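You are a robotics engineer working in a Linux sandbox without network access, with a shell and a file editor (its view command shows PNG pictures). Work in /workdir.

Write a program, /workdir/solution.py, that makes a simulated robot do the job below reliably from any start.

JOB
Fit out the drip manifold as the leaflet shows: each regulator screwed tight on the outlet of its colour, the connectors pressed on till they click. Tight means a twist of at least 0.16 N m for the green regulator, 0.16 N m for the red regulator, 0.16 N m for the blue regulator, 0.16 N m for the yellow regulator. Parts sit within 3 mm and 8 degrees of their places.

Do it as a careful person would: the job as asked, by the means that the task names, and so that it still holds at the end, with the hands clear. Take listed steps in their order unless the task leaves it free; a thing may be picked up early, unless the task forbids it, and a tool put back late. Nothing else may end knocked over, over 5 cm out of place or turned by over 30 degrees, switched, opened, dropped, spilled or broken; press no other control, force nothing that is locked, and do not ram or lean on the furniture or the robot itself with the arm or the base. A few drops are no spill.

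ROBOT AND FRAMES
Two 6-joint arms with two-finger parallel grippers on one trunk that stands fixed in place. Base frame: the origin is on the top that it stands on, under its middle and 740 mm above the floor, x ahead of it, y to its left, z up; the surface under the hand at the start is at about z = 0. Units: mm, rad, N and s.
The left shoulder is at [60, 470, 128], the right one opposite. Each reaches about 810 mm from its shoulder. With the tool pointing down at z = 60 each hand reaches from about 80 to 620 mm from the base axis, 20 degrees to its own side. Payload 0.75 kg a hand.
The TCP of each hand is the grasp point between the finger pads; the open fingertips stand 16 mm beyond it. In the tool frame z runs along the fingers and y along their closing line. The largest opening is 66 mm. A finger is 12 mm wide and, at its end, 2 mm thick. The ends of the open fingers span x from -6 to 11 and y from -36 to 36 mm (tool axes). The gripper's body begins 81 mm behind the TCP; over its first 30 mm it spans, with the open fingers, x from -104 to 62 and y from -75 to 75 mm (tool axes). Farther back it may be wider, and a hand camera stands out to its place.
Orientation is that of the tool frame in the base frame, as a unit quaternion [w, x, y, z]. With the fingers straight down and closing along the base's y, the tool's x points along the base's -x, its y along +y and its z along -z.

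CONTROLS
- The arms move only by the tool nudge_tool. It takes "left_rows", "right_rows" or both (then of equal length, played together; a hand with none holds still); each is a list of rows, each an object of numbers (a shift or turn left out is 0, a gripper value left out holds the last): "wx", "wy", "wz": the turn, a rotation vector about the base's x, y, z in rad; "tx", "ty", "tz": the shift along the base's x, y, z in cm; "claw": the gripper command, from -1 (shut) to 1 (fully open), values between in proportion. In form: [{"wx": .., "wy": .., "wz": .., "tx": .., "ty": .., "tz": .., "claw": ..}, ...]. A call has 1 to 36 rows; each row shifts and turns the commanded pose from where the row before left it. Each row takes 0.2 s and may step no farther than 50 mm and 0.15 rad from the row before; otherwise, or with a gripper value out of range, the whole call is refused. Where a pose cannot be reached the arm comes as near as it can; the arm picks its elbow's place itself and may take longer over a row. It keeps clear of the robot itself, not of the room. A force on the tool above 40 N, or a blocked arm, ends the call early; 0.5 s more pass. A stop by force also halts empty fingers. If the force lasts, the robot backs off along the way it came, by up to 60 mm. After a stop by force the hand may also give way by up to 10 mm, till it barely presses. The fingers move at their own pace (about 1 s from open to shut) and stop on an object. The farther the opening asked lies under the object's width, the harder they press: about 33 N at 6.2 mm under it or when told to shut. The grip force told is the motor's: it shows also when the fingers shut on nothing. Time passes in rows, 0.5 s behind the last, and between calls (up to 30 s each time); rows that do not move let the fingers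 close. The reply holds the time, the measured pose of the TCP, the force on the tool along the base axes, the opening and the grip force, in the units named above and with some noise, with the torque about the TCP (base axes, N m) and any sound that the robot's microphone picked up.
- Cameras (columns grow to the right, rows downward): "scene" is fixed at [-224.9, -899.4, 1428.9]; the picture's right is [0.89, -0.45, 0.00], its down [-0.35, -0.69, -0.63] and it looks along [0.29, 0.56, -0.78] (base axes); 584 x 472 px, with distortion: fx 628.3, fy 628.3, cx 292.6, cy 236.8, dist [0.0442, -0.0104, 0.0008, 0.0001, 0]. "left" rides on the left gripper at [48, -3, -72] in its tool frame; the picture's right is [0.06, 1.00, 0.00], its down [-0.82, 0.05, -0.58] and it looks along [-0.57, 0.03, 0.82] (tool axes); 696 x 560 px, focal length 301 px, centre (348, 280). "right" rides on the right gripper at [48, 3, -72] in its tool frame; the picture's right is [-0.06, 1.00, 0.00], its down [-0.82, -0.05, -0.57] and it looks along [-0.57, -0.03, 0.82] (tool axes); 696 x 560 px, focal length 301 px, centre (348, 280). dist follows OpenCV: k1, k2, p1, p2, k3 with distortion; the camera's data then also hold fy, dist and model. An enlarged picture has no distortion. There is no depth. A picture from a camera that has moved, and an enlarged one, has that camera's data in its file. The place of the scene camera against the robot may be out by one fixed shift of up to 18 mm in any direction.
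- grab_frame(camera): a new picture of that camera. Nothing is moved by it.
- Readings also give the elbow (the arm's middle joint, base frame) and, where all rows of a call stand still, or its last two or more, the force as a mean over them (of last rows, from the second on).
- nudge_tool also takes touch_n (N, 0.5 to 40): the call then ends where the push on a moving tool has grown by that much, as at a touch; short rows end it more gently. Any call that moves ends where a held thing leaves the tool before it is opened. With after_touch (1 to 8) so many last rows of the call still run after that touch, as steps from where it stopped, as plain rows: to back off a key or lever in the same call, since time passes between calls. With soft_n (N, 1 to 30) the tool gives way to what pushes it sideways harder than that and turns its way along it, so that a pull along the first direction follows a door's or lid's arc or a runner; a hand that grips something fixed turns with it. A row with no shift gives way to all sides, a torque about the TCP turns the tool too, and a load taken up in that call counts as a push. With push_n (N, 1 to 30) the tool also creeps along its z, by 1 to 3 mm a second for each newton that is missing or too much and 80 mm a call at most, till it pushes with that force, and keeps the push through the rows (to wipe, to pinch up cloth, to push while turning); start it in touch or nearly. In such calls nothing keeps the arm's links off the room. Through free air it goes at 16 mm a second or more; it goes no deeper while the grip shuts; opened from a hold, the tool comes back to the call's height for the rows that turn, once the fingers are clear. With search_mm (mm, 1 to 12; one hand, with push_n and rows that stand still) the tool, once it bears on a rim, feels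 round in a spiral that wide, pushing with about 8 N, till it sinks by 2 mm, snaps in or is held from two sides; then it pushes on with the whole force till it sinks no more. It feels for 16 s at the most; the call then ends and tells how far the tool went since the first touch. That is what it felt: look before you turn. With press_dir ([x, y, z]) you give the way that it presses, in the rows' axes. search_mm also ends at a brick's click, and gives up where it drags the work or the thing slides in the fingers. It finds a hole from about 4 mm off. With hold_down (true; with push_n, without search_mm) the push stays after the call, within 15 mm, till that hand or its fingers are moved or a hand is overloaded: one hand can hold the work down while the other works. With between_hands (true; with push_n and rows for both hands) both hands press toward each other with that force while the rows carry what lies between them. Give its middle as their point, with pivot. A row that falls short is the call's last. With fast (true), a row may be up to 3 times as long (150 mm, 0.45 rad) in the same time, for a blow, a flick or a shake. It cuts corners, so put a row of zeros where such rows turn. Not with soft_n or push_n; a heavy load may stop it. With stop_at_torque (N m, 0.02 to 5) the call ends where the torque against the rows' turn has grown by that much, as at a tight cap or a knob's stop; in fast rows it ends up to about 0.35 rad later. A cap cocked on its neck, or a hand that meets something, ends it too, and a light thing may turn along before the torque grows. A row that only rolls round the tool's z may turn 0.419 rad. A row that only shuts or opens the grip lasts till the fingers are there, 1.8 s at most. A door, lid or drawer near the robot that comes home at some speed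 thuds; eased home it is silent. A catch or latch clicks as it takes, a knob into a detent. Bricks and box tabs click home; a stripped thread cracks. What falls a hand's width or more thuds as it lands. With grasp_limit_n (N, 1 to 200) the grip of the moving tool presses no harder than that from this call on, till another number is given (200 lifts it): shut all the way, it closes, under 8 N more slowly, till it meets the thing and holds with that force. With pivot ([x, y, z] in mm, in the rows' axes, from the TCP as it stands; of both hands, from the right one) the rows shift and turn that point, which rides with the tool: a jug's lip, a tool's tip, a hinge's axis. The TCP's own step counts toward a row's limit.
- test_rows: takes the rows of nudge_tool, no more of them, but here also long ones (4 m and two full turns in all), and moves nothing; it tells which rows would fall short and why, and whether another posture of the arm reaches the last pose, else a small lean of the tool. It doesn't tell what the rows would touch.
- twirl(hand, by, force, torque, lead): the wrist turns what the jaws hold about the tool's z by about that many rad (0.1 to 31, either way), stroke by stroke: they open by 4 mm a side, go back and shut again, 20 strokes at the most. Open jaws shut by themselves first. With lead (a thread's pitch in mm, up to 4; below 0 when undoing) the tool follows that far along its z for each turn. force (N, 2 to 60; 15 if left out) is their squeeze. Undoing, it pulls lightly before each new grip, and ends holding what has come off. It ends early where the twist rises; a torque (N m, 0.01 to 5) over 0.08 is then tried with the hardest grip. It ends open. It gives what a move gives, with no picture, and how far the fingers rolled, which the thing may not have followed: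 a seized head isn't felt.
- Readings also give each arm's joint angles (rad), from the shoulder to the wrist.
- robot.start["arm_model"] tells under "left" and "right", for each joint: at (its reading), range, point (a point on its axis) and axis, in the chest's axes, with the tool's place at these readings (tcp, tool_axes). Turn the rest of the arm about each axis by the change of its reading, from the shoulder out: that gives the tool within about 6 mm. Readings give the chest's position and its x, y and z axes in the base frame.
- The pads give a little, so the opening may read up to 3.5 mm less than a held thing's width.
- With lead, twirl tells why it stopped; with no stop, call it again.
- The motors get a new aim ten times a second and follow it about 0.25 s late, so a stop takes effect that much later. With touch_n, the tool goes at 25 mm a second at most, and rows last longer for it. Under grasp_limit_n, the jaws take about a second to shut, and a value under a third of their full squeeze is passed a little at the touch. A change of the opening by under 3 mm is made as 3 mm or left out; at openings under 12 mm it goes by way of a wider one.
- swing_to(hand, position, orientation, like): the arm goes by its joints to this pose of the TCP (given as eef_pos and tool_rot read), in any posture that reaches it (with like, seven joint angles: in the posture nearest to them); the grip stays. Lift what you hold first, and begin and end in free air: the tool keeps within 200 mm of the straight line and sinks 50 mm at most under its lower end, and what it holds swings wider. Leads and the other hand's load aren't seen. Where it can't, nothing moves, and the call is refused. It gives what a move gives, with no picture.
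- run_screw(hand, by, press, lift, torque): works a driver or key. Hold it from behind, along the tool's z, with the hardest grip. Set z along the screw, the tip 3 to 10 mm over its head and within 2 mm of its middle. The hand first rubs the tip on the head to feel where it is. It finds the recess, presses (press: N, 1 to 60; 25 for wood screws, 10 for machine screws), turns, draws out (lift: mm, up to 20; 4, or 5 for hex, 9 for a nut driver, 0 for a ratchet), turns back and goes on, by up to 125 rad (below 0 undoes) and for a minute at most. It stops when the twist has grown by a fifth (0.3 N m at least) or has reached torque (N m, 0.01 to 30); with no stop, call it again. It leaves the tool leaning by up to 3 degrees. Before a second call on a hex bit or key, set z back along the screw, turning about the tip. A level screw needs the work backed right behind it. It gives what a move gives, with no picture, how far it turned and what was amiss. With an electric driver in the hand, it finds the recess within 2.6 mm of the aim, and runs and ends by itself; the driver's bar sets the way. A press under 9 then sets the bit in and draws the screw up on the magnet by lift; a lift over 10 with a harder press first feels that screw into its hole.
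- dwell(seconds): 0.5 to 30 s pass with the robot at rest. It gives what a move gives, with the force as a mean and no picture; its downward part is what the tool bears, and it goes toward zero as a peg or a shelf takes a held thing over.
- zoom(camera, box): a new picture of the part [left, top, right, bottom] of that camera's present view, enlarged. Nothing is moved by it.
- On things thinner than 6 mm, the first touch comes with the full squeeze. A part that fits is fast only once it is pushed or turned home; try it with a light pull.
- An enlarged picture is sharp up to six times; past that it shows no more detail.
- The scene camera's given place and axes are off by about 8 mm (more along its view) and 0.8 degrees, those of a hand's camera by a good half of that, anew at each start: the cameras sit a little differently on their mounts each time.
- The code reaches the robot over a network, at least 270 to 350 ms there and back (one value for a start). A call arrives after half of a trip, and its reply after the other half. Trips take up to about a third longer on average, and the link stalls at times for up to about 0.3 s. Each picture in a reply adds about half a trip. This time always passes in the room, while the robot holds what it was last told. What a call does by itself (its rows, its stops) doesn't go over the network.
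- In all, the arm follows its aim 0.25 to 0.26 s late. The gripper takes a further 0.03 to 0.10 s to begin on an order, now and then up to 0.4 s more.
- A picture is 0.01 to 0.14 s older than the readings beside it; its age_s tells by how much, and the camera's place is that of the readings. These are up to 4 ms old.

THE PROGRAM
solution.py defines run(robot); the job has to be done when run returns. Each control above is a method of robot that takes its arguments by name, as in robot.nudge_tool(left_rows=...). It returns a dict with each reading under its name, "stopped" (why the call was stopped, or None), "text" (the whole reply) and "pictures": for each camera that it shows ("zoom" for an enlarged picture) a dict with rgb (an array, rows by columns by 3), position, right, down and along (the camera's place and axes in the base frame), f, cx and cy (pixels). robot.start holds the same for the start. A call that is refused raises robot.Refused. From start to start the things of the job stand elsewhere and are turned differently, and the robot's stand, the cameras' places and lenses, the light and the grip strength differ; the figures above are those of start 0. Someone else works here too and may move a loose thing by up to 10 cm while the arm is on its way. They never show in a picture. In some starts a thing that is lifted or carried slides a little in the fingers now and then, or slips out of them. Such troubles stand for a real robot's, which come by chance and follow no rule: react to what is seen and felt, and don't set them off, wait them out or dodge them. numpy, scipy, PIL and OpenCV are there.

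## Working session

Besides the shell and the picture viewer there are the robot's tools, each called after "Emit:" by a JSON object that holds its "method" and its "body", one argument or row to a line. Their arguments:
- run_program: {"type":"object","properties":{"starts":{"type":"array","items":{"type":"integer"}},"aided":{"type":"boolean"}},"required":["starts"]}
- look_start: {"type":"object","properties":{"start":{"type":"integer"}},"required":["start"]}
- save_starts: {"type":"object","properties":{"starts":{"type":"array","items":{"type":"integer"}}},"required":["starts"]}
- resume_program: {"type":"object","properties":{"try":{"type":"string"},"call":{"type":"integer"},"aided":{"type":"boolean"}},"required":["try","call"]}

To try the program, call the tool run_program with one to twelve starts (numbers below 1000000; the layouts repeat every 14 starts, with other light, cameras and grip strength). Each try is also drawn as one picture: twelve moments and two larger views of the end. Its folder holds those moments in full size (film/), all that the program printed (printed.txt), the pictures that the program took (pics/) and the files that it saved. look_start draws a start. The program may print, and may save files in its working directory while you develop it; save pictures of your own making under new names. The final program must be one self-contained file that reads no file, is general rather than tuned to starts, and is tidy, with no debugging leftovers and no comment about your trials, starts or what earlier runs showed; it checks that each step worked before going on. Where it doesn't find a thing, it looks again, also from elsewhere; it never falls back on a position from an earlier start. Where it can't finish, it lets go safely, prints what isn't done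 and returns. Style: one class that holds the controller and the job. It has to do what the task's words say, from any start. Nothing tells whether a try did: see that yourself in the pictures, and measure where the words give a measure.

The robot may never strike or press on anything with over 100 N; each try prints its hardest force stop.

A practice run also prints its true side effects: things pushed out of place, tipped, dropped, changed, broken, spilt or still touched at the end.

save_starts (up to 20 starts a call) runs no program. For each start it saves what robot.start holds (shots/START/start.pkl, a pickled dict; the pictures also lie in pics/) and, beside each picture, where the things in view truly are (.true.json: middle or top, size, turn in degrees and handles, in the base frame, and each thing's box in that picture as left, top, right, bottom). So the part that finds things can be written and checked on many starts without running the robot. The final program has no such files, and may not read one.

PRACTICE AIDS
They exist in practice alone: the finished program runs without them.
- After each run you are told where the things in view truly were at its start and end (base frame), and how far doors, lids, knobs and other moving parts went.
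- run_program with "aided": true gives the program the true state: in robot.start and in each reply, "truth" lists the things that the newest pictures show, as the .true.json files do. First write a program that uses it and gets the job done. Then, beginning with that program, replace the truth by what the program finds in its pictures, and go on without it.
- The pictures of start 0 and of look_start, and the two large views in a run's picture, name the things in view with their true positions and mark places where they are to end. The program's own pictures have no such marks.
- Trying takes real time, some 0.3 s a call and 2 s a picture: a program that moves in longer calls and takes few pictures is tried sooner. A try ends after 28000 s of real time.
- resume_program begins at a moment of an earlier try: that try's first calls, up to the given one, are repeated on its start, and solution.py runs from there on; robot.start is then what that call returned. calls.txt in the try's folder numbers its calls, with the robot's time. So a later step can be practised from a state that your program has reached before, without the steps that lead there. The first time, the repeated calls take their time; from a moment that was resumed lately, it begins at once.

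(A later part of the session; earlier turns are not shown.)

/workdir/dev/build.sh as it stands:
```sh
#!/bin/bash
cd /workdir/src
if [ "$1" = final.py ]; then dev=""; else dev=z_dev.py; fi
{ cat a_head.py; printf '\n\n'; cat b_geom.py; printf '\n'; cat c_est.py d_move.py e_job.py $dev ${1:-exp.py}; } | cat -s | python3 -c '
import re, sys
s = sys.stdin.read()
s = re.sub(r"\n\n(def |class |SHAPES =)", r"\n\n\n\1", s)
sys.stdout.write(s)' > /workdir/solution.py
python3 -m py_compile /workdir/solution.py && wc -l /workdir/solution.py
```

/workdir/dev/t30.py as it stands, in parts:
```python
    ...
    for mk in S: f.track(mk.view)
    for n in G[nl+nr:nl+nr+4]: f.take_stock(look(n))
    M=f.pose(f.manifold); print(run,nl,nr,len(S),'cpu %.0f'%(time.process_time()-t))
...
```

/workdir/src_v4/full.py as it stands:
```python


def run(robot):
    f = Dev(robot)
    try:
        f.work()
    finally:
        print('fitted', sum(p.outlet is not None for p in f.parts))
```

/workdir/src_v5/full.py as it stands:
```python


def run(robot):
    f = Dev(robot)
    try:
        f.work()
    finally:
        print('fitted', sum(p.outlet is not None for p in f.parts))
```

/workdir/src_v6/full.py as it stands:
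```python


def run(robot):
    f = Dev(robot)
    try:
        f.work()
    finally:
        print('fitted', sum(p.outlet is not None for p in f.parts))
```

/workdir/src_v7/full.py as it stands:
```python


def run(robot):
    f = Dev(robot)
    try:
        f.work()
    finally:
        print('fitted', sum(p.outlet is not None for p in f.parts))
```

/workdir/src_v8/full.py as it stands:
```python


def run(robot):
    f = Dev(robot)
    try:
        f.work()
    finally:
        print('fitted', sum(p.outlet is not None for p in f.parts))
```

Emit:
{"method": "run_program", "body": {
  "starts": [49,200,201,202,203,204,205,206,207,208,209,210]
}}

```text
start 49: the program ran to its end; ended at 48 s after 43 calls; force stops 0; side effects: none; picture: runs/025_start49/film.png
truly, at the start (base frame, mm): gauze strainer middle [230.0, 215.0, 25.0], turned -90.0 degrees; sealing collar middle [230.0, -270.0, 15.0], turned -90.0 degrees; gauze strainer middle [300.0, 215.0, 25.0], turned -90.0 degrees; sealing collar middle [300.0, -270.0, 15.0], turned -90.0 degrees; gauze strainer middle [370.0, 215.0, 25.0], turned -90.0 degrees; sealing collar middle [370.0, -270.0, 15.0], turned -90.0 degrees; gauze strainer middle [440.0, 215.0, 25.0], turned -90.0 degrees; sealing collar middle [440.0, -270.0, 15.0], turned -90.0 degrees; green regulator middle [370.0, 290.0, 44.0], turned -90.0 degrees; red regulator middle [230.0, 290.0, 44.0], turned -90.0 degrees; blue regulator middle [440.0, 290.0, 44.0], turned -90.0 degrees; yellow regulator middle [300.0, 290.0, 44.0], turned -90.0 degrees; hose connector middle [230.0, -335.0, 38.0], turned -90.0 degrees; hose connector middle [300.0, -335.0, 38.0], turned -90.0 degrees; hose connector middle [370.0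, -335.0, 38.0], turned -90.0 degrees; hose connector middle [440.0, -335.0, 38.0], turned -90.0 degrees
truly, at the end (base frame, mm): gauze strainer middle [230.0, 215.0, 25.0], turned -90.0 degrees; sealing collar middle [230.0, -270.0, 15.0], turned -90.0 degrees; gauze strainer middle [300.0, 215.0, 25.0], turned -90.0 degrees; sealing collar middle [300.0, -270.0, 15.0], turned -90.0 degrees; gauze strainer middle [370.0, 215.0, 25.0], turned -90.0 degrees; sealing collar middle [370.0, -270.0, 15.0], turned -90.0 degrees; gauze strainer middle [440.0, 215.0, 25.0], turned -90.0 degrees; sealing collar middle [440.0, -270.0, 15.0], turned -90.0 degrees; green regulator middle [370.0, 290.0, 44.0], turned -90.0 degrees; red regulator middle [230.0, 290.0, 44.0], turned -90.0 degrees; blue regulator middle [440.0, 290.0, 44.0], turned -90.0 degrees; yellow regulator middle [300.0, 290.0, 44.0], turned -90.0 degrees; hose connector middle [230.0, -335.0, 38.0], turned -90.0 degrees; hose connector middle [300.0, -335.0, 38.0], turned -90.0 degrees; hose connector middle [370.0, -335.0, 38.0], turned -90.0 degrees; hose connector middle [440.0, -335.0, 38.0], turned -90.0 degrees
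cpu 10 t 47

start 200: the program ran to its end; ended at 51 s after 43 calls; force stops 0; side effects: none; picture: runs/025_start200/film.png
truly, at the start (base frame, mm): gauze strainer middle [230.0, 215.0, 25.0], turned -90.0 degrees; sealing collar middle [230.0, -270.0, 15.0], turned -90.0 degrees; gauze strainer middle [300.0, 215.0, 25.0], turned -90.0 degrees; sealing collar middle [300.0, -270.0, 15.0], turned -90.0 degrees; gauze strainer middle [370.0, 215.0, 25.0], turned -90.0 degrees; sealing collar middle [370.0, -270.0, 15.0], turned -90.0 degrees; gauze strainer middle [440.0, 215.0, 25.0], turned -90.0 degrees; sealing collar middle [440.0, -270.0, 15.0], turned -90.0 degrees; green regulator middle [370.0, 290.0, 44.0], turned -90.0 degrees; red regulator middle [230.0, 290.0, 44.0], turned -90.0 degrees; blue regulator middle [440.0, 290.0, 44.0], turned -90.0 degrees; yellow regulator middle [300.0, 290.0, 44.0], turned -90.0 degrees; hose connector middle [230.0, -335.0, 38.0], turned -90.0 degrees; hose connector middle [300.0, -335.0, 38.0], turned -90.0 degrees; hose connector middle [370.0, -335.0, 38.0], turned -90.0 degrees; hose connector middle [440.0, -335.0, 38.0], turned -90.0 degrees
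truly, at the end (base frame, mm): gauze strainer middle [230.0, 215.0, 25.0], turned -90.0 degrees; sealing collar middle [230.0, -270.0, 15.0], turned -90.0 degrees; gauze strainer middle [300.0, 215.0, 25.0], turned -90.0 degrees; sealing collar middle [300.0, -270.0, 15.0], turned -90.0 degrees; gauze strainer middle [370.0, 215.0, 25.0], turned -90.0 degrees; sealing collar middle [370.0, -270.0, 15.0], turned -90.0 degrees; gauze strainer middle [440.0, 215.0, 25.0], turned -90.0 degrees; sealing collar middle [440.0, -270.0, 15.0], turned -90.0 degrees; green regulator middle [370.0, 290.0, 44.0], turned -90.0 degrees; red regulator middle [230.0, 290.0, 44.0], turned -90.0 degrees; blue regulator middle [440.0, 290.0, 44.0], turned -90.0 degrees; yellow regulator middle [300.0, 290.0, 44.0], turned -90.0 degrees; hose connector middle [230.0, -335.0, 38.0], turned -90.0 degrees; hose connector middle [300.0, -335.0, 38.0], turned -90.0 degrees; hose connector middle [370.0, -335.0, 38.0], turned -90.0 degrees; hose connector middle [440.0, -335.0, 38.0], turned -90.0 degrees
cpu 10 t 49

start 201: the program ran to its end; ended at 53 s after 43 calls; force stops 0; side effects: none; picture: runs/025_start201/film.png
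truly, at the start (base frame, mm): gauze strainer middle [230.0, 265.0, 25.0], turned -90.0 degrees; sealing collar middle [230.0, -220.0, 15.0], turned -90.0 degrees; gauze strainer middle [300.0, 265.0, 25.0], turned -90.0 degrees; sealing collar middle [300.0, -220.0, 15.0], turned -90.0 degrees; gauze strainer middle [370.0, 265.0, 25.0], turned -90.0 degrees; sealing collar middle [370.0, -220.0, 15.0], turned -90.0 degrees; gauze strainer middle [440.0, 265.0, 25.0], turned -90.0 degrees; sealing collar middle [440.0, -220.0, 15.0], turned -90.0 degrees; green regulator middle [370.0, 340.0, 44.0], turned -90.0 degrees; red regulator middle [230.0, 340.0, 44.0], turned -90.0 degrees; yellow regulator middle [300.0, 340.0, 44.0], turned -90.0 degrees; hose connector middle [230.0, -285.0, 38.0], turned -90.0 degrees; hose connector middle [300.0, -285.0, 38.0], turned -90.0 degrees; hose connector middle [370.0, -285.0, 38.0], turned -90.0 degrees; hose connector middle [440.0, -285.0, 38.0], turned -90.0 degrees; drip manifold middle [273.0, 20.0, 50.0], turned -90.0 degrees
truly, at the end (base frame, mm): gauze strainer middle [230.0, 265.0, 25.0], turned -90.0 degrees; sealing collar middle [230.0, -220.0, 15.0], turned -90.0 degrees; gauze strainer middle [300.0, 265.0, 25.0], turned -90.0 degrees; sealing collar middle [300.0, -220.0, 15.0], turned -90.0 degrees; gauze strainer middle [370.0, 265.0, 25.0], turned -90.0 degrees; sealing collar middle [370.0, -220.0, 15.0], turned -90.0 degrees; gauze strainer middle [440.0, 265.0, 25.0], turned -90.0 degrees; sealing collar middle [440.0, -220.0, 15.0], turned -90.0 degrees; green regulator middle [370.0, 340.0, 44.0], turned -90.0 degrees; red regulator middle [230.0, 340.0, 44.0], turned -90.0 degrees;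 blue regulator middle [440.0, 340.0, 44.0], turned -90.0 degrees; yellow regulator middle [300.0, 340.0, 44.0], turned -90.0 degrees; hose connector middle [230.0, -285.0, 38.0], turned -90.0 degrees; hose connector middle [300.0, -285.0, 38.0], turned -90.0 degrees; hose connector middle [370.0, -285.0, 38.0], turned -90.0 degrees; hose connector middle [440.0, -285.0, 38.0], turned -90.0 degrees
cpu 10 t 52

start 202: the program ran to its end; ended at 51 s after 43 calls; force stops 0; side effects: none; picture: runs/025_start202/film.png
truly, at the start (base frame, mm): gauze strainer middle [230.0, 265.0, 25.0], turned -90.0 degrees; sealing collar middle [230.0, -220.0, 15.0], turned -90.0 degrees; gauze strainer middle [300.0, 265.0, 25.0], turned -90.0 degrees; sealing collar middle [300.0, -220.0, 15.0], turned -90.0 degrees; gauze strainer middle [370.0, 265.0, 25.0], turned -90.0 degrees; sealing collar middle [370.0, -220.0, 15.0], turned -90.0 degrees; gauze strainer middle [440.0, 265.0, 25.0], turned -90.0 degrees; sealing collar middle [440.0, -220.0, 15.0], turned -90.0 degrees; green regulator middle [370.0, 340.0, 44.0], turned -90.0 degrees; red regulator middle [230.0, 340.0, 44.0], turned -90.0 degrees; blue regulator middle [440.0, 340.0, 44.0], turned -90.0 degrees; yellow regulator middle [300.0, 340.0, 44.0], turned -90.0 degrees; hose connector middle [230.0, -285.0, 38.0], turned -90.0 degrees; hose connector middle [300.0, -285.0, 38.0], turned -90.0 degrees; hose connector middle [370.0, -285.0, 38.0], turned -90.0 degrees; hose connector middle [440.0, -285.0, 38.0], turned -90.0 degrees
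truly, at the end (base frame, mm): gauze strainer middle [230.0, 265.0, 25.0], turned -90.0 degrees; sealing collar middle [230.0, -220.0, 15.0], turned -90.0 degrees; gauze strainer middle [300.0, 265.0, 25.0], turned -90.0 degrees; sealing collar middle [300.0, -220.0, 15.0], turned -90.0 degrees; gauze strainer middle [370.0, 265.0, 25.0], turned -90.0 degrees; sealing collar middle [370.0, -220.0, 15.0], turned -90.0 degrees; gauze strainer middle [440.0, 265.0, 25.0], turned -90.0 degrees; sealing collar middle [440.0, -220.0, 15.0], turned -90.0 degrees; green regulator middle [370.0, 340.0, 44.0], turned -90.0 degrees; red regulator middle [230.0, 340.0, 44.0], turned -90.0 degrees; blue regulator middle [440.0, 340.0, 44.0], turned -90.0 degrees; yellow regulator middle [300.0, 340.0, 44.0], turned -90.0 degrees; hose connector middle [230.0, -285.0, 38.0], turned -90.0 degrees; hose connector middle [300.0, -285.0, 38.0], turned -90.0 degrees; hose connector middle [370.0, -285.0, 38.0], turned -90.0 degrees; hose connector middle [440.0, -285.0, 38.0], turned -90.0 degrees
cpu 10 t 50

start 203: the program ran to its end; ended at 60 s after 49 calls; force stops 0; side effects: none; picture: runs/025_start203/film.png
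truly, at the start (base frame, mm): gauze strainer middle [230.0, 215.0, 25.0], turned -90.0 degrees; sealing collar middle [230.0, -270.0, 15.0], turned -90.0 degrees; gauze strainer middle [300.0, 215.0, 25.0], turned -90.0 degrees; sealing collar middle [300.0, -270.0, 15.0], turned -90.0 degrees; gauze strainer middle [370.0, 215.0, 25.0], turned -90.0 degrees; sealing collar middle [370.0, -270.0, 15.0], turned -90.0 degrees; gauze strainer middle [440.0, 215.0, 25.0], turned -90.0 degrees; sealing collar middle [440.0, -270.0, 15.0], turned -90.0 degrees; green regulator middle [370.0, 290.0, 44.0], turned -90.0 degrees; red regulator middle [230.0, 290.0, 44.0], turned -90.0 degrees; blue regulator middle [440.0, 290.0, 44.0], turned -90.0 degrees; yellow regulator middle [300.0, 290.0, 44.0], turned -90.0 degrees; hose connector middle [230.0, -335.0, 38.0], turned -90.0 degrees; hose connector middle [300.0, -335.0, 38.0], turned -90.0 degrees; hose connector middle [370.0, -335.0, 38.0], turned -90.0 degrees; hose connector middle [440.0, -335.0, 38.0], turned -90.0 degrees
truly, at the end (base frame, mm): gauze strainer middle [230.0, 215.0, 25.0], turned -90.0 degrees; sealing collar middle [230.0, -270.0, 15.0], turned -90.0 degrees; gauze strainer middle [300.0, 215.0, 25.0], turned -90.0 degrees; sealing collar middle [300.0, -270.0, 15.0], turned -90.0 degrees; gauze strainer middle [370.0, 215.0, 25.0], turned -90.0 degrees; sealing collar middle [370.0, -270.0, 15.0], turned -90.0 degrees; gauze strainer middle [440.0, 215.0, 25.0], turned -90.0 degrees; sealing collar middle [440.0, -270.0, 15.0], turned -90.0 degrees; green regulator middle [370.0, 290.0, 44.0], turned -90.0 degrees; red regulator middle [230.0, 290.0, 44.0], turned -90.0 degrees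; blue regulator middle [440.0, 290.0, 44.0], turned -90.0 degrees; yellow regulator middle [300.0, 290.0, 44.0], turned -90.0 degrees; hose connector middle [230.0, -335.0, 38.0], turned -90.0 degrees; hose connector middle [300.0, -335.0, 38.0], turned -90.0 degrees; hose connector middle [370.0, -335.0, 38.0], turned -90.0 degrees; hose connector middle [440.0, -335.0, 38.0], turned -90.0 degrees
cpu 12 t 59

start 204: the program ran to its end; ended at 47 s after 43 calls; force stops 0; side effects: none; picture: runs/025_start204/film.png
truly, at the start (base frame, mm): gauze strainer middle [230.0, 215.0, 25.0], turned -90.0 degrees; sealing collar middle [230.0, -270.0, 15.0], turned -90.0 degrees; gauze strainer middle [300.0, 215.0, 25.0], turned -90.0 degrees; sealing collar middle [300.0, -270.0, 15.0], turned -90.0 degrees; gauze strainer middle [370.0, 215.0, 25.0], turned -90.0 degrees; sealing collar middle [370.0, -270.0, 15.0], turned -90.0 degrees; gauze strainer middle [440.0, 215.0, 25.0], turned -90.0 degrees; sealing collar middle [440.0, -270.0, 15.0], turned -90.0 degrees; green regulator middle [370.0, 290.0, 44.0], turned -90.0 degrees; red regulator middle [230.0, 290.0, 44.0], turned -90.0 degrees; blue regulator middle [440.0, 290.0, 44.0], turned -90.0 degrees; yellow regulator middle [300.0, 290.0, 44.0], turned -90.0 degrees; hose connector middle [230.0, -335.0, 38.0], turned -90.0 degrees; hose connector middle [300.0, -335.0, 38.0], turned -90.0 degrees; hose connector middle [370.0, -335.0, 38.0], turned -90.0 degrees; hose connector middle [440.0, -335.0, 38.0], turned -90.0 degrees
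truly, at the end (base frame, mm): gauze strainer middle [230.0, 215.0, 25.0], turned -90.0 degrees; sealing collar middle [230.0, -270.0, 15.0], turned -90.0 degrees; gauze strainer middle [300.0, 215.0, 25.0], turned -90.0 degrees; sealing collar middle [300.0, -270.0, 15.0], turned -90.0 degrees; gauze strainer middle [370.0, 215.0, 25.0], turned -90.0 degrees; sealing collar middle [370.0, -270.0, 15.0], turned -90.0 degrees; gauze strainer middle [440.0, 215.0, 25.0], turned -90.0 degrees; sealing collar middle [440.0, -270.0, 15.0], turned -90.0 degrees; green regulator middle [370.0, 290.0, 44.0], turned -90.0 degrees; red regulator middle [230.0, 290.0, 44.0], turned -90.0 degrees; blue regulator middle [440.0, 290.0, 44.0], turned -90.0 degrees; yellow regulator middle [300.0, 290.0, 44.0], turned -90.0 degrees; hose connector middle [230.0, -335.0, 38.0], turned -90.0 degrees; hose connector middle [300.0, -335.0, 38.0], turned -90.0 degrees; hose connector middle [370.0, -335.0, 38.0], turned -90.0 degrees; hose connector middle [440.0, -335.0, 38.0], turned -90.0 degrees
cpu 10 t 46

start 205: the program ran to its end; ended at 58 s after 49 calls; force stops 0; side effects: none; picture: runs/025_start205/film.png
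truly, at the start (base frame, mm): gauze strainer middle [230.0, 215.0, 25.0], turned -90.0 degrees; sealing collar middle [230.0, -270.0, 15.0], turned -90.0 degrees; gauze strainer middle [300.0, 215.0, 25.0], turned -90.0 degrees; sealing collar middle [300.0, -270.0, 15.0], turned -90.0 degrees; gauze strainer middle [370.0, 215.0, 25.0], turned -90.0 degrees; sealing collar middle [370.0, -270.0, 15.0], turned -90.0 degrees; gauze strainer middle [440.0, 215.0, 25.0], turned -90.0 degrees; sealing collar middle [440.0, -270.0, 15.0], turned -90.0 degrees; green regulator middle [370.0, 290.0, 44.0], turned -90.0 degrees; red regulator middle [230.0, 290.0, 44.0], turned -90.0 degrees; blue regulator middle [440.0, 290.0, 44.0], turned -90.0 degrees; yellow regulator middle [300.0, 290.0, 44.0], turned -90.0 degrees; hose connector middle [230.0, -335.0, 38.0], turned -90.0 degrees; hose connector middle [300.0, -335.0, 38.0], turned -90.0 degrees; hose connector middle [370.0, -335.0, 38.0], turned -90.0 degrees; hose connector middle [440.0, -335.0, 38.0], turned -90.0 degrees
truly, at the end (base frame, mm): gauze strainer middle [230.0, 215.0, 25.0], turned -90.0 degrees; sealing collar middle [230.0, -270.0, 15.0], turned -90.0 degrees; gauze strainer middle [300.0, 215.0, 25.0], turned -90.0 degrees; sealing collar middle [300.0, -270.0, 15.0], turned -90.0 degrees; gauze strainer middle [370.0, 215.0, 25.0], turned -90.0 degrees; sealing collar middle [370.0, -270.0, 15.0], turned -90.0 degrees; gauze strainer middle [440.0, 215.0, 25.0], turned -90.0 degrees; sealing collar middle [440.0, -270.0, 15.0], turned -90.0 degrees; green regulator middle [370.0, 290.0, 44.0], turned -90.0 degrees; red regulator middle [230.0, 290.0, 44.0], turned -90.0 degrees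; blue regulator middle [440.0, 290.0, 44.0], turned -90.0 degrees; yellow regulator middle [300.0, 290.0, 44.0], turned -90.0 degrees; hose connector middle [230.0, -335.0, 38.0], turned -90.0 degrees; hose connector middle [300.0, -335.0, 38.0], turned -90.0 degrees; hose connector middle [370.0, -335.0, 38.0], turned -90.0 degrees; hose connector middle [440.0, -335.0, 38.0], turned -90.0 degrees
cpu 10 t 57

start 206: the program ran to its end; ended at 49 s after 43 calls; force stops 0; side effects: none; picture: runs/025_start206/film.png
truly, at the start (base frame, mm): gauze strainer middle [230.0, 215.0, 25.0], turned -90.0 degrees; sealing collar middle [230.0, -270.0, 15.0], turned -90.0 degrees; gauze strainer middle [300.0, 215.0, 25.0], turned -90.0 degrees; sealing collar middle [300.0, -270.0, 15.0], turned -90.0 degrees; gauze strainer middle [370.0, 215.0, 25.0], turned -90.0 degrees; sealing collar middle [370.0, -270.0, 15.0], turned -90.0 degrees; sealing collar middle [440.0, -270.0, 15.0], turned -90.0 degrees; green regulator middle [370.0, 290.0, 44.0], turned -90.0 degrees; red regulator middle [230.0, 290.0, 44.0], turned -90.0 degrees; blue regulator middle [440.0, 290.0, 44.0], turned -90.0 degrees; yellow regulator middle [300.0, 290.0, 44.0], turned -90.0 degrees; hose connector middle [230.0, -335.0, 38.0], turned -90.0 degrees; hose connector middle [300.0, -335.0, 38.0], turned -90.0 degrees; hose connector middle [370.0, -335.0, 38.0], turned -90.0 degrees; hose connector middle [440.0, -335.0, 38.0], turned -90.0 degrees; drip manifold middle [273.0, -30.0, 50.0], turned -90.0 degrees
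truly, at the end (base frame, mm): gauze strainer middle [230.0, 215.0, 25.0], turned -90.0 degrees; sealing collar middle [230.0, -270.0, 15.0], turned -90.0 degrees; gauze strainer middle [300.0, 215.0, 25.0], turned -90.0 degrees; sealing collar middle [300.0, -270.0, 15.0], turned -90.0 degrees; gauze strainer middle [370.0, 215.0, 25.0], turned -90.0 degrees; sealing collar middle [370.0, -270.0, 15.0], turned -90.0 degrees; gauze strainer middle [440.0, 215.0, 25.0], turned -90.0 degrees; sealing collar middle [440.0, -270.0, 15.0], turned -90.0 degrees; green regulator middle [370.0, 290.0, 44.0], turned -90.0 degrees; red regulator middle [230.0, 290.0, 44.0], turned -90.0 degrees; blue regulator middle [440.0, 290.0, 44.0], turned -90.0 degrees; yellow regulator middle [300.0, 290.0, 44.0], turned -90.0 degrees; hose connector middle [230.0, -335.0, 38.0], turned -90.0 degrees; hose connector middle [300.0, -335.0, 38.0], turned -90.0 degrees; hose connector middle [370.0, -335.0, 38.0], turned -90.0 degrees; hose connector middle [440.0, -335.0, 38.0], turned -90.0 degrees
cpu 11 t 48

start 207: the program ran to its end; ended at 51 s after 43 calls; force stops 0; side effects: none; picture: runs/025_start207/film.png
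truly, at the start (base frame, mm): gauze strainer middle [230.0, 265.0, 25.0], turned -90.0 degrees; sealing collar middle [230.0, -220.0, 15.0], turned -90.0 degrees; gauze strainer middle [300.0, 265.0, 25.0], turned -90.0 degrees; sealing collar middle [300.0, -220.0, 15.0], turned -90.0 degrees; gauze strainer middle [370.0, 265.0, 25.0], turned -90.0 degrees; sealing collar middle [370.0, -220.0, 15.0], turned -90.0 degrees; gauze strainer middle [440.0, 265.0, 25.0], turned -90.0 degrees; sealing collar middle [440.0, -220.0, 15.0], turned -90.0 degrees; green regulator middle [370.0, 340.0, 44.0], turned -90.0 degrees; red regulator middle [230.0, 340.0, 44.0], turned -90.0 degrees; blue regulator middle [440.0, 340.0, 44.0], turned -90.0 degrees; yellow regulator middle [300.0, 340.0, 44.0], turned -90.0 degrees; hose connector middle [230.0, -285.0, 38.0], turned -90.0 degrees; hose connector middle [300.0, -285.0, 38.0], turned -90.0 degrees; hose connector middle [370.0, -285.0, 38.0], turned -90.0 degrees; hose connector middle [440.0, -285.0, 38.0], turned -90.0 degrees
truly, at the end (base frame, mm): gauze strainer middle [230.0, 265.0, 25.0], turned -90.0 degrees; sealing collar middle [230.0, -220.0, 15.0], turned -90.0 degrees; gauze strainer middle [300.0, 265.0, 25.0], turned -90.0 degrees; sealing collar middle [300.0, -220.0, 15.0], turned -90.0 degrees; gauze strainer middle [370.0, 265.0, 25.0], turned -90.0 degrees; sealing collar middle [370.0, -220.0, 15.0], turned -90.0 degrees; gauze strainer middle [440.0, 265.0, 25.0], turned -90.0 degrees; sealing collar middle [440.0, -220.0, 15.0], turned -90.0 degrees; green regulator middle [370.0, 340.0, 44.0], turned -90.0 degrees; red regulator middle [230.0, 340.0, 44.0], turned -90.0 degrees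; blue regulator middle [440.0, 340.0, 44.0], turned -90.0 degrees; yellow regulator middle [300.0, 340.0, 44.0], turned -90.0 degrees; hose connector middle [230.0, -285.0, 38.0], turned -90.0 degrees; hose connector middle [300.0, -285.0, 38.0], turned -90.0 degrees; hose connector middle [370.0, -285.0, 38.0], turned -90.0 degrees; hose connector middle [440.0, -285.0, 38.0], turned -90.0 degrees
cpu 10 t 50

start 208: the program ran to its end; ended at 66 s after 53 calls; force stops 0; side effects: none; picture: runs/025_start208/film.png
truly, at the start (base frame, mm): gauze strainer middle [230.0, 215.0, 25.0], turned -90.0 degrees; sealing collar middle [230.0, -270.0, 15.0], turned -90.0 degrees; gauze strainer middle [300.0, 215.0, 25.0], turned -90.0 degrees; sealing collar middle [300.0, -270.0, 15.0], turned -90.0 degrees; gauze strainer middle [370.0, 215.0, 25.0], turned -90.0 degrees; sealing collar middle [370.0, -270.0, 15.0], turned -90.0 degrees; gauze strainer middle [440.0, 215.0, 25.0], turned -90.0 degrees; sealing collar middle [440.0, -270.0, 15.0], turned -90.0 degrees; green regulator middle [370.0, 290.0, 44.0], turned -90.0 degrees; red regulator middle [230.0, 290.0, 44.0], turned -90.0 degrees; blue regulator middle [440.0, 290.0, 44.0], turned -90.0 degrees; yellow regulator middle [300.0, 290.0, 44.0], turned -90.0 degrees; hose connector middle [230.0, -335.0, 38.0], turned -90.0 degrees; hose connector middle [300.0, -335.0, 38.0], turned -90.0 degrees; hose connector middle [370.0, -335.0, 38.0], turned -90.0 degrees; drip manifold middle [273.0, -30.0, 50.0], turned -90.0 degrees
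truly, at the end (base frame, mm): gauze strainer middle [230.0, 215.0, 25.0], turned -90.0 degrees; sealing collar middle [230.0, -270.0, 15.0], turned -90.0 degrees; gauze strainer middle [300.0, 215.0, 25.0], turned -90.0 degrees; sealing collar middle [300.0, -270.0, 15.0], turned -90.0 degrees; gauze strainer middle [370.0, 215.0, 25.0], turned -90.0 degrees; sealing collar middle [370.0, -270.0, 15.0], turned -90.0 degrees; gauze strainer middle [440.0, 215.0, 25.0], turned -90.0 degrees; sealing collar middle [440.0, -270.0, 15.0], turned -90.0 degrees; green regulator middle [370.0, 290.0, 44.0], turned -90.0 degrees; red regulator middle [230.0, 290.0, 44.0], turned -90.0 degrees; blue regulator middle [440.0, 290.0, 44.0], turned -90.0 degrees; yellow regulator middle [300.0, 290.0, 44.0], turned -90.0 degrees; hose connector middle [230.0, -335.0, 38.0], turned -90.0 degrees; hose connector middle [300.0, -335.0, 38.0], turned -90.0 degrees; hose connector middle [370.0, -335.0, 38.0], turned -90.0 degrees; hose connector middle [440.0, -335.0, 38.0], turned -90.0 degrees
cpu 12 t 65

start 209: the program ran to its end; ended at 50 s after 43 calls; force stops 0; side effects: none; picture: runs/025_start209/film.png
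truly, at the start (base frame, mm): gauze strainer middle [230.0, 265.0, 25.0], turned -90.0 degrees; sealing collar middle [230.0, -220.0, 15.0], turned -90.0 degrees; gauze strainer middle [300.0, 265.0, 25.0], turned -90.0 degrees; sealing collar middle [300.0, -220.0, 15.0], turned -90.0 degrees; gauze strainer middle [370.0, 265.0, 25.0], turned -90.0 degrees; sealing collar middle [370.0, -220.0, 15.0], turned -90.0 degrees; gauze strainer middle [440.0, 265.0, 25.0], turned -90.0 degrees; sealing collar middle [440.0, -220.0, 15.0], turned -90.0 degrees; green regulator middle [370.0, 340.0, 44.0], turned -90.0 degrees; red regulator middle [230.0, 340.0, 44.0], turned -90.0 degrees; blue regulator middle [440.0, 340.0, 44.0], turned -90.0 degrees; yellow regulator middle [300.0, 340.0, 44.0], turned -90.0 degrees; hose connector middle [230.0, -285.0, 38.0], turned -90.0 degrees; hose connector middle [300.0, -285.0, 38.0], turned -90.0 degrees; hose connector middle [370.0, -285.0, 38.0], turned -90.0 degrees; hose connector middle [440.0, -285.0, 38.0], turned -90.0 degrees
truly, at the end (base frame, mm): gauze strainer middle [230.0, 265.0, 25.0], turned -90.0 degrees; sealing collar middle [230.0, -220.0, 15.0], turned -90.0 degrees; gauze strainer middle [300.0, 265.0, 25.0], turned -90.0 degrees; sealing collar middle [300.0, -220.0, 15.0], turned -90.0 degrees; gauze strainer middle [370.0, 265.0, 25.0], turned -90.0 degrees; sealing collar middle [370.0, -220.0, 15.0], turned -90.0 degrees; gauze strainer middle [440.0, 265.0, 25.0], turned -90.0 degrees; sealing collar middle [440.0, -220.0, 15.0], turned -90.0 degrees; green regulator middle [370.0, 340.0, 44.0], turned -90.0 degrees; red regulator middle [230.0, 340.0, 44.0], turned -90.0 degrees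; blue regulator middle [440.0, 340.0, 44.0], turned -90.0 degrees; yellow regulator middle [300.0, 340.0, 44.0], turned -90.0 degrees; hose connector middle [230.0, -285.0, 38.0], turned -90.0 degrees; hose connector middle [300.0, -285.0, 38.0], turned -90.0 degrees; hose connector middle [370.0, -285.0, 38.0], turned -90.0 degrees; hose connector middle [440.0, -285.0, 38.0], turned -90.0 degrees
cpu 10 t 49

start 210: the program ran to its end; ended at 48 s after 43 calls; force stops 0; side effects: none; picture: runs/025_start210/film.png
truly, at the start (base frame, mm): gauze strainer middle [230.0, 265.0, 25.0], turned -90.0 degrees; sealing collar middle [230.0, -220.0, 15.0], turned -90.0 degrees; gauze strainer middle [300.0, 265.0, 25.0], turned -90.0 degrees; sealing collar middle [300.0, -220.0, 15.0], turned -90.0 degrees; gauze strainer middle [370.0, 265.0, 25.0], turned -90.0 degrees; sealing collar middle [370.0, -220.0, 15.0], turned -90.0 degrees; gauze strainer middle [440.0, 265.0, 25.0], turned -90.0 degrees; sealing collar middle [440.0, -220.0, 15.0], turned -90.0 degrees; green regulator middle [370.0, 340.0, 44.0], turned -90.0 degrees; red regulator middle [230.0, 340.0, 44.0], turned -90.0 degrees; blue regulator middle [440.0, 340.0, 44.0], turned -90.0 degrees; yellow regulator middle [300.0, 340.0, 44.0], turned -90.0 degrees; hose connector middle [230.0, -285.0, 38.0], turned -90.0 degrees; hose connector middle [300.0, -285.0, 38.0], turned -90.0 degrees; hose connector middle [370.0, -285.0, 38.0], turned -90.0 degrees; hose connector middle [440.0, -285.0, 38.0], turned -90.0 degrees
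truly, at the end (base frame, mm): gauze strainer middle [230.0, 265.0, 25.0], turned -90.0 degrees; sealing collar middle [230.0, -220.0, 15.0], turned -90.0 degrees; gauze strainer middle [300.0, 265.0, 25.0], turned -90.0 degrees; sealing collar middle [300.0, -220.0, 15.0], turned -90.0 degrees; gauze strainer middle [370.0, 265.0, 25.0], turned -90.0 degrees; sealing collar middle [370.0, -220.0, 15.0], turned -90.0 degrees; gauze strainer middle [440.0, 265.0, 25.0], turned -90.0 degrees; sealing collar middle [440.0, -220.0, 15.0], turned -90.0 degrees; green regulator middle [370.0, 340.0, 44.0], turned -90.0 degrees; red regulator middle [230.0, 340.0, 44.0], turned -90.0 degrees; blue regulator middle [440.0, 340.0, 44.0], turned -90.0 degrees; yellow regulator middle [300.0, 340.0, 44.0], turned -90.0 degrees; hose connector middle [230.0, -285.0, 38.0], turned -90.0 degrees; hose connector middle [300.0, -285.0, 38.0], turned -90.0 degrees; hose connector middle [370.0, -285.0, 38.0], turned -90.0 degrees; hose connector middle [440.0, -285.0, 38.0], turned -90.0 degrees
cpu 11 t 48
```

```bash
cd /workdir; SRC=src_v7 V=1 python3 dev/t30.py 015_start22 2>&1 | grep -B8 'patch collar red .339' ; sed -e 's/^    for n in G\[nl+nr:nl+nr+4\]: f.take_stock(look(n))/    Off.OVERLAY=False; ff=f.fit; ims=[]\n    def fit(v,th):\n        c=ff(v,th)\n        if len(th)==1 and th[0].kind=="collar" and f.pose(th[0]).origin[0]>420 and v.f>600: ims.append(f.draw(v,c))\n        return c\n    f.fit=fit\n    for n in G[nl+nr:nl+nr+4]: f.take_stock(look(n))\n    cv2.imwrite("\/workdir\/pics\/a.png", np.concatenate([i[130:430,200:500] for i in ims[:5]],1)[...,::-1])/' dev/t30.py > /tmp/t31.py; python3 /tmp/t31.py 015_start22
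```

```text
   try regulator red 0.22 [ 440.89 -254.77  -11.06]
   try regulator red 0.20 [ 440.89 -272.28  -11.06]
   try regulator red 0.24 [ 396.05 -244.6    43.26]
   try regulator red 0.32 [ 390.98 -263.52   43.26]
   patch regulator red [339. 304.] False
   try collar red 0.58 [ 440.38 -271.01    8.99]
   try collar red 0.97 [ 441.1  -271.14    4.17]
   try collar red 0.90 [ 439.75 -272.03    8.99]
   patch collar red [339. 304.] True [ 439.75 -272.03    8.99] [ 0. -0.  1.]
015_start22 4 3 6 cpu 17
   ODD collar red True [ 444.03 -240.58   15.38] [-0.98  0.12  0.17]
```

View /workdir/pics/a.png

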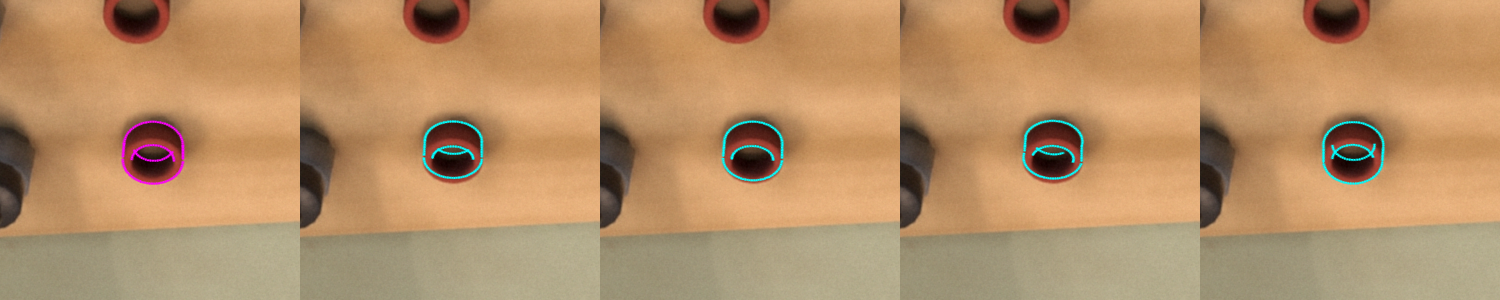

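```bash
cd /workdir; dev/build.sh full.py; df -h /workdir | tail -1; du -sh runs
```

```text
1987 /workdir/solution.py
/dev/vda        252G   15G   67G  18% /
13G	runs
```

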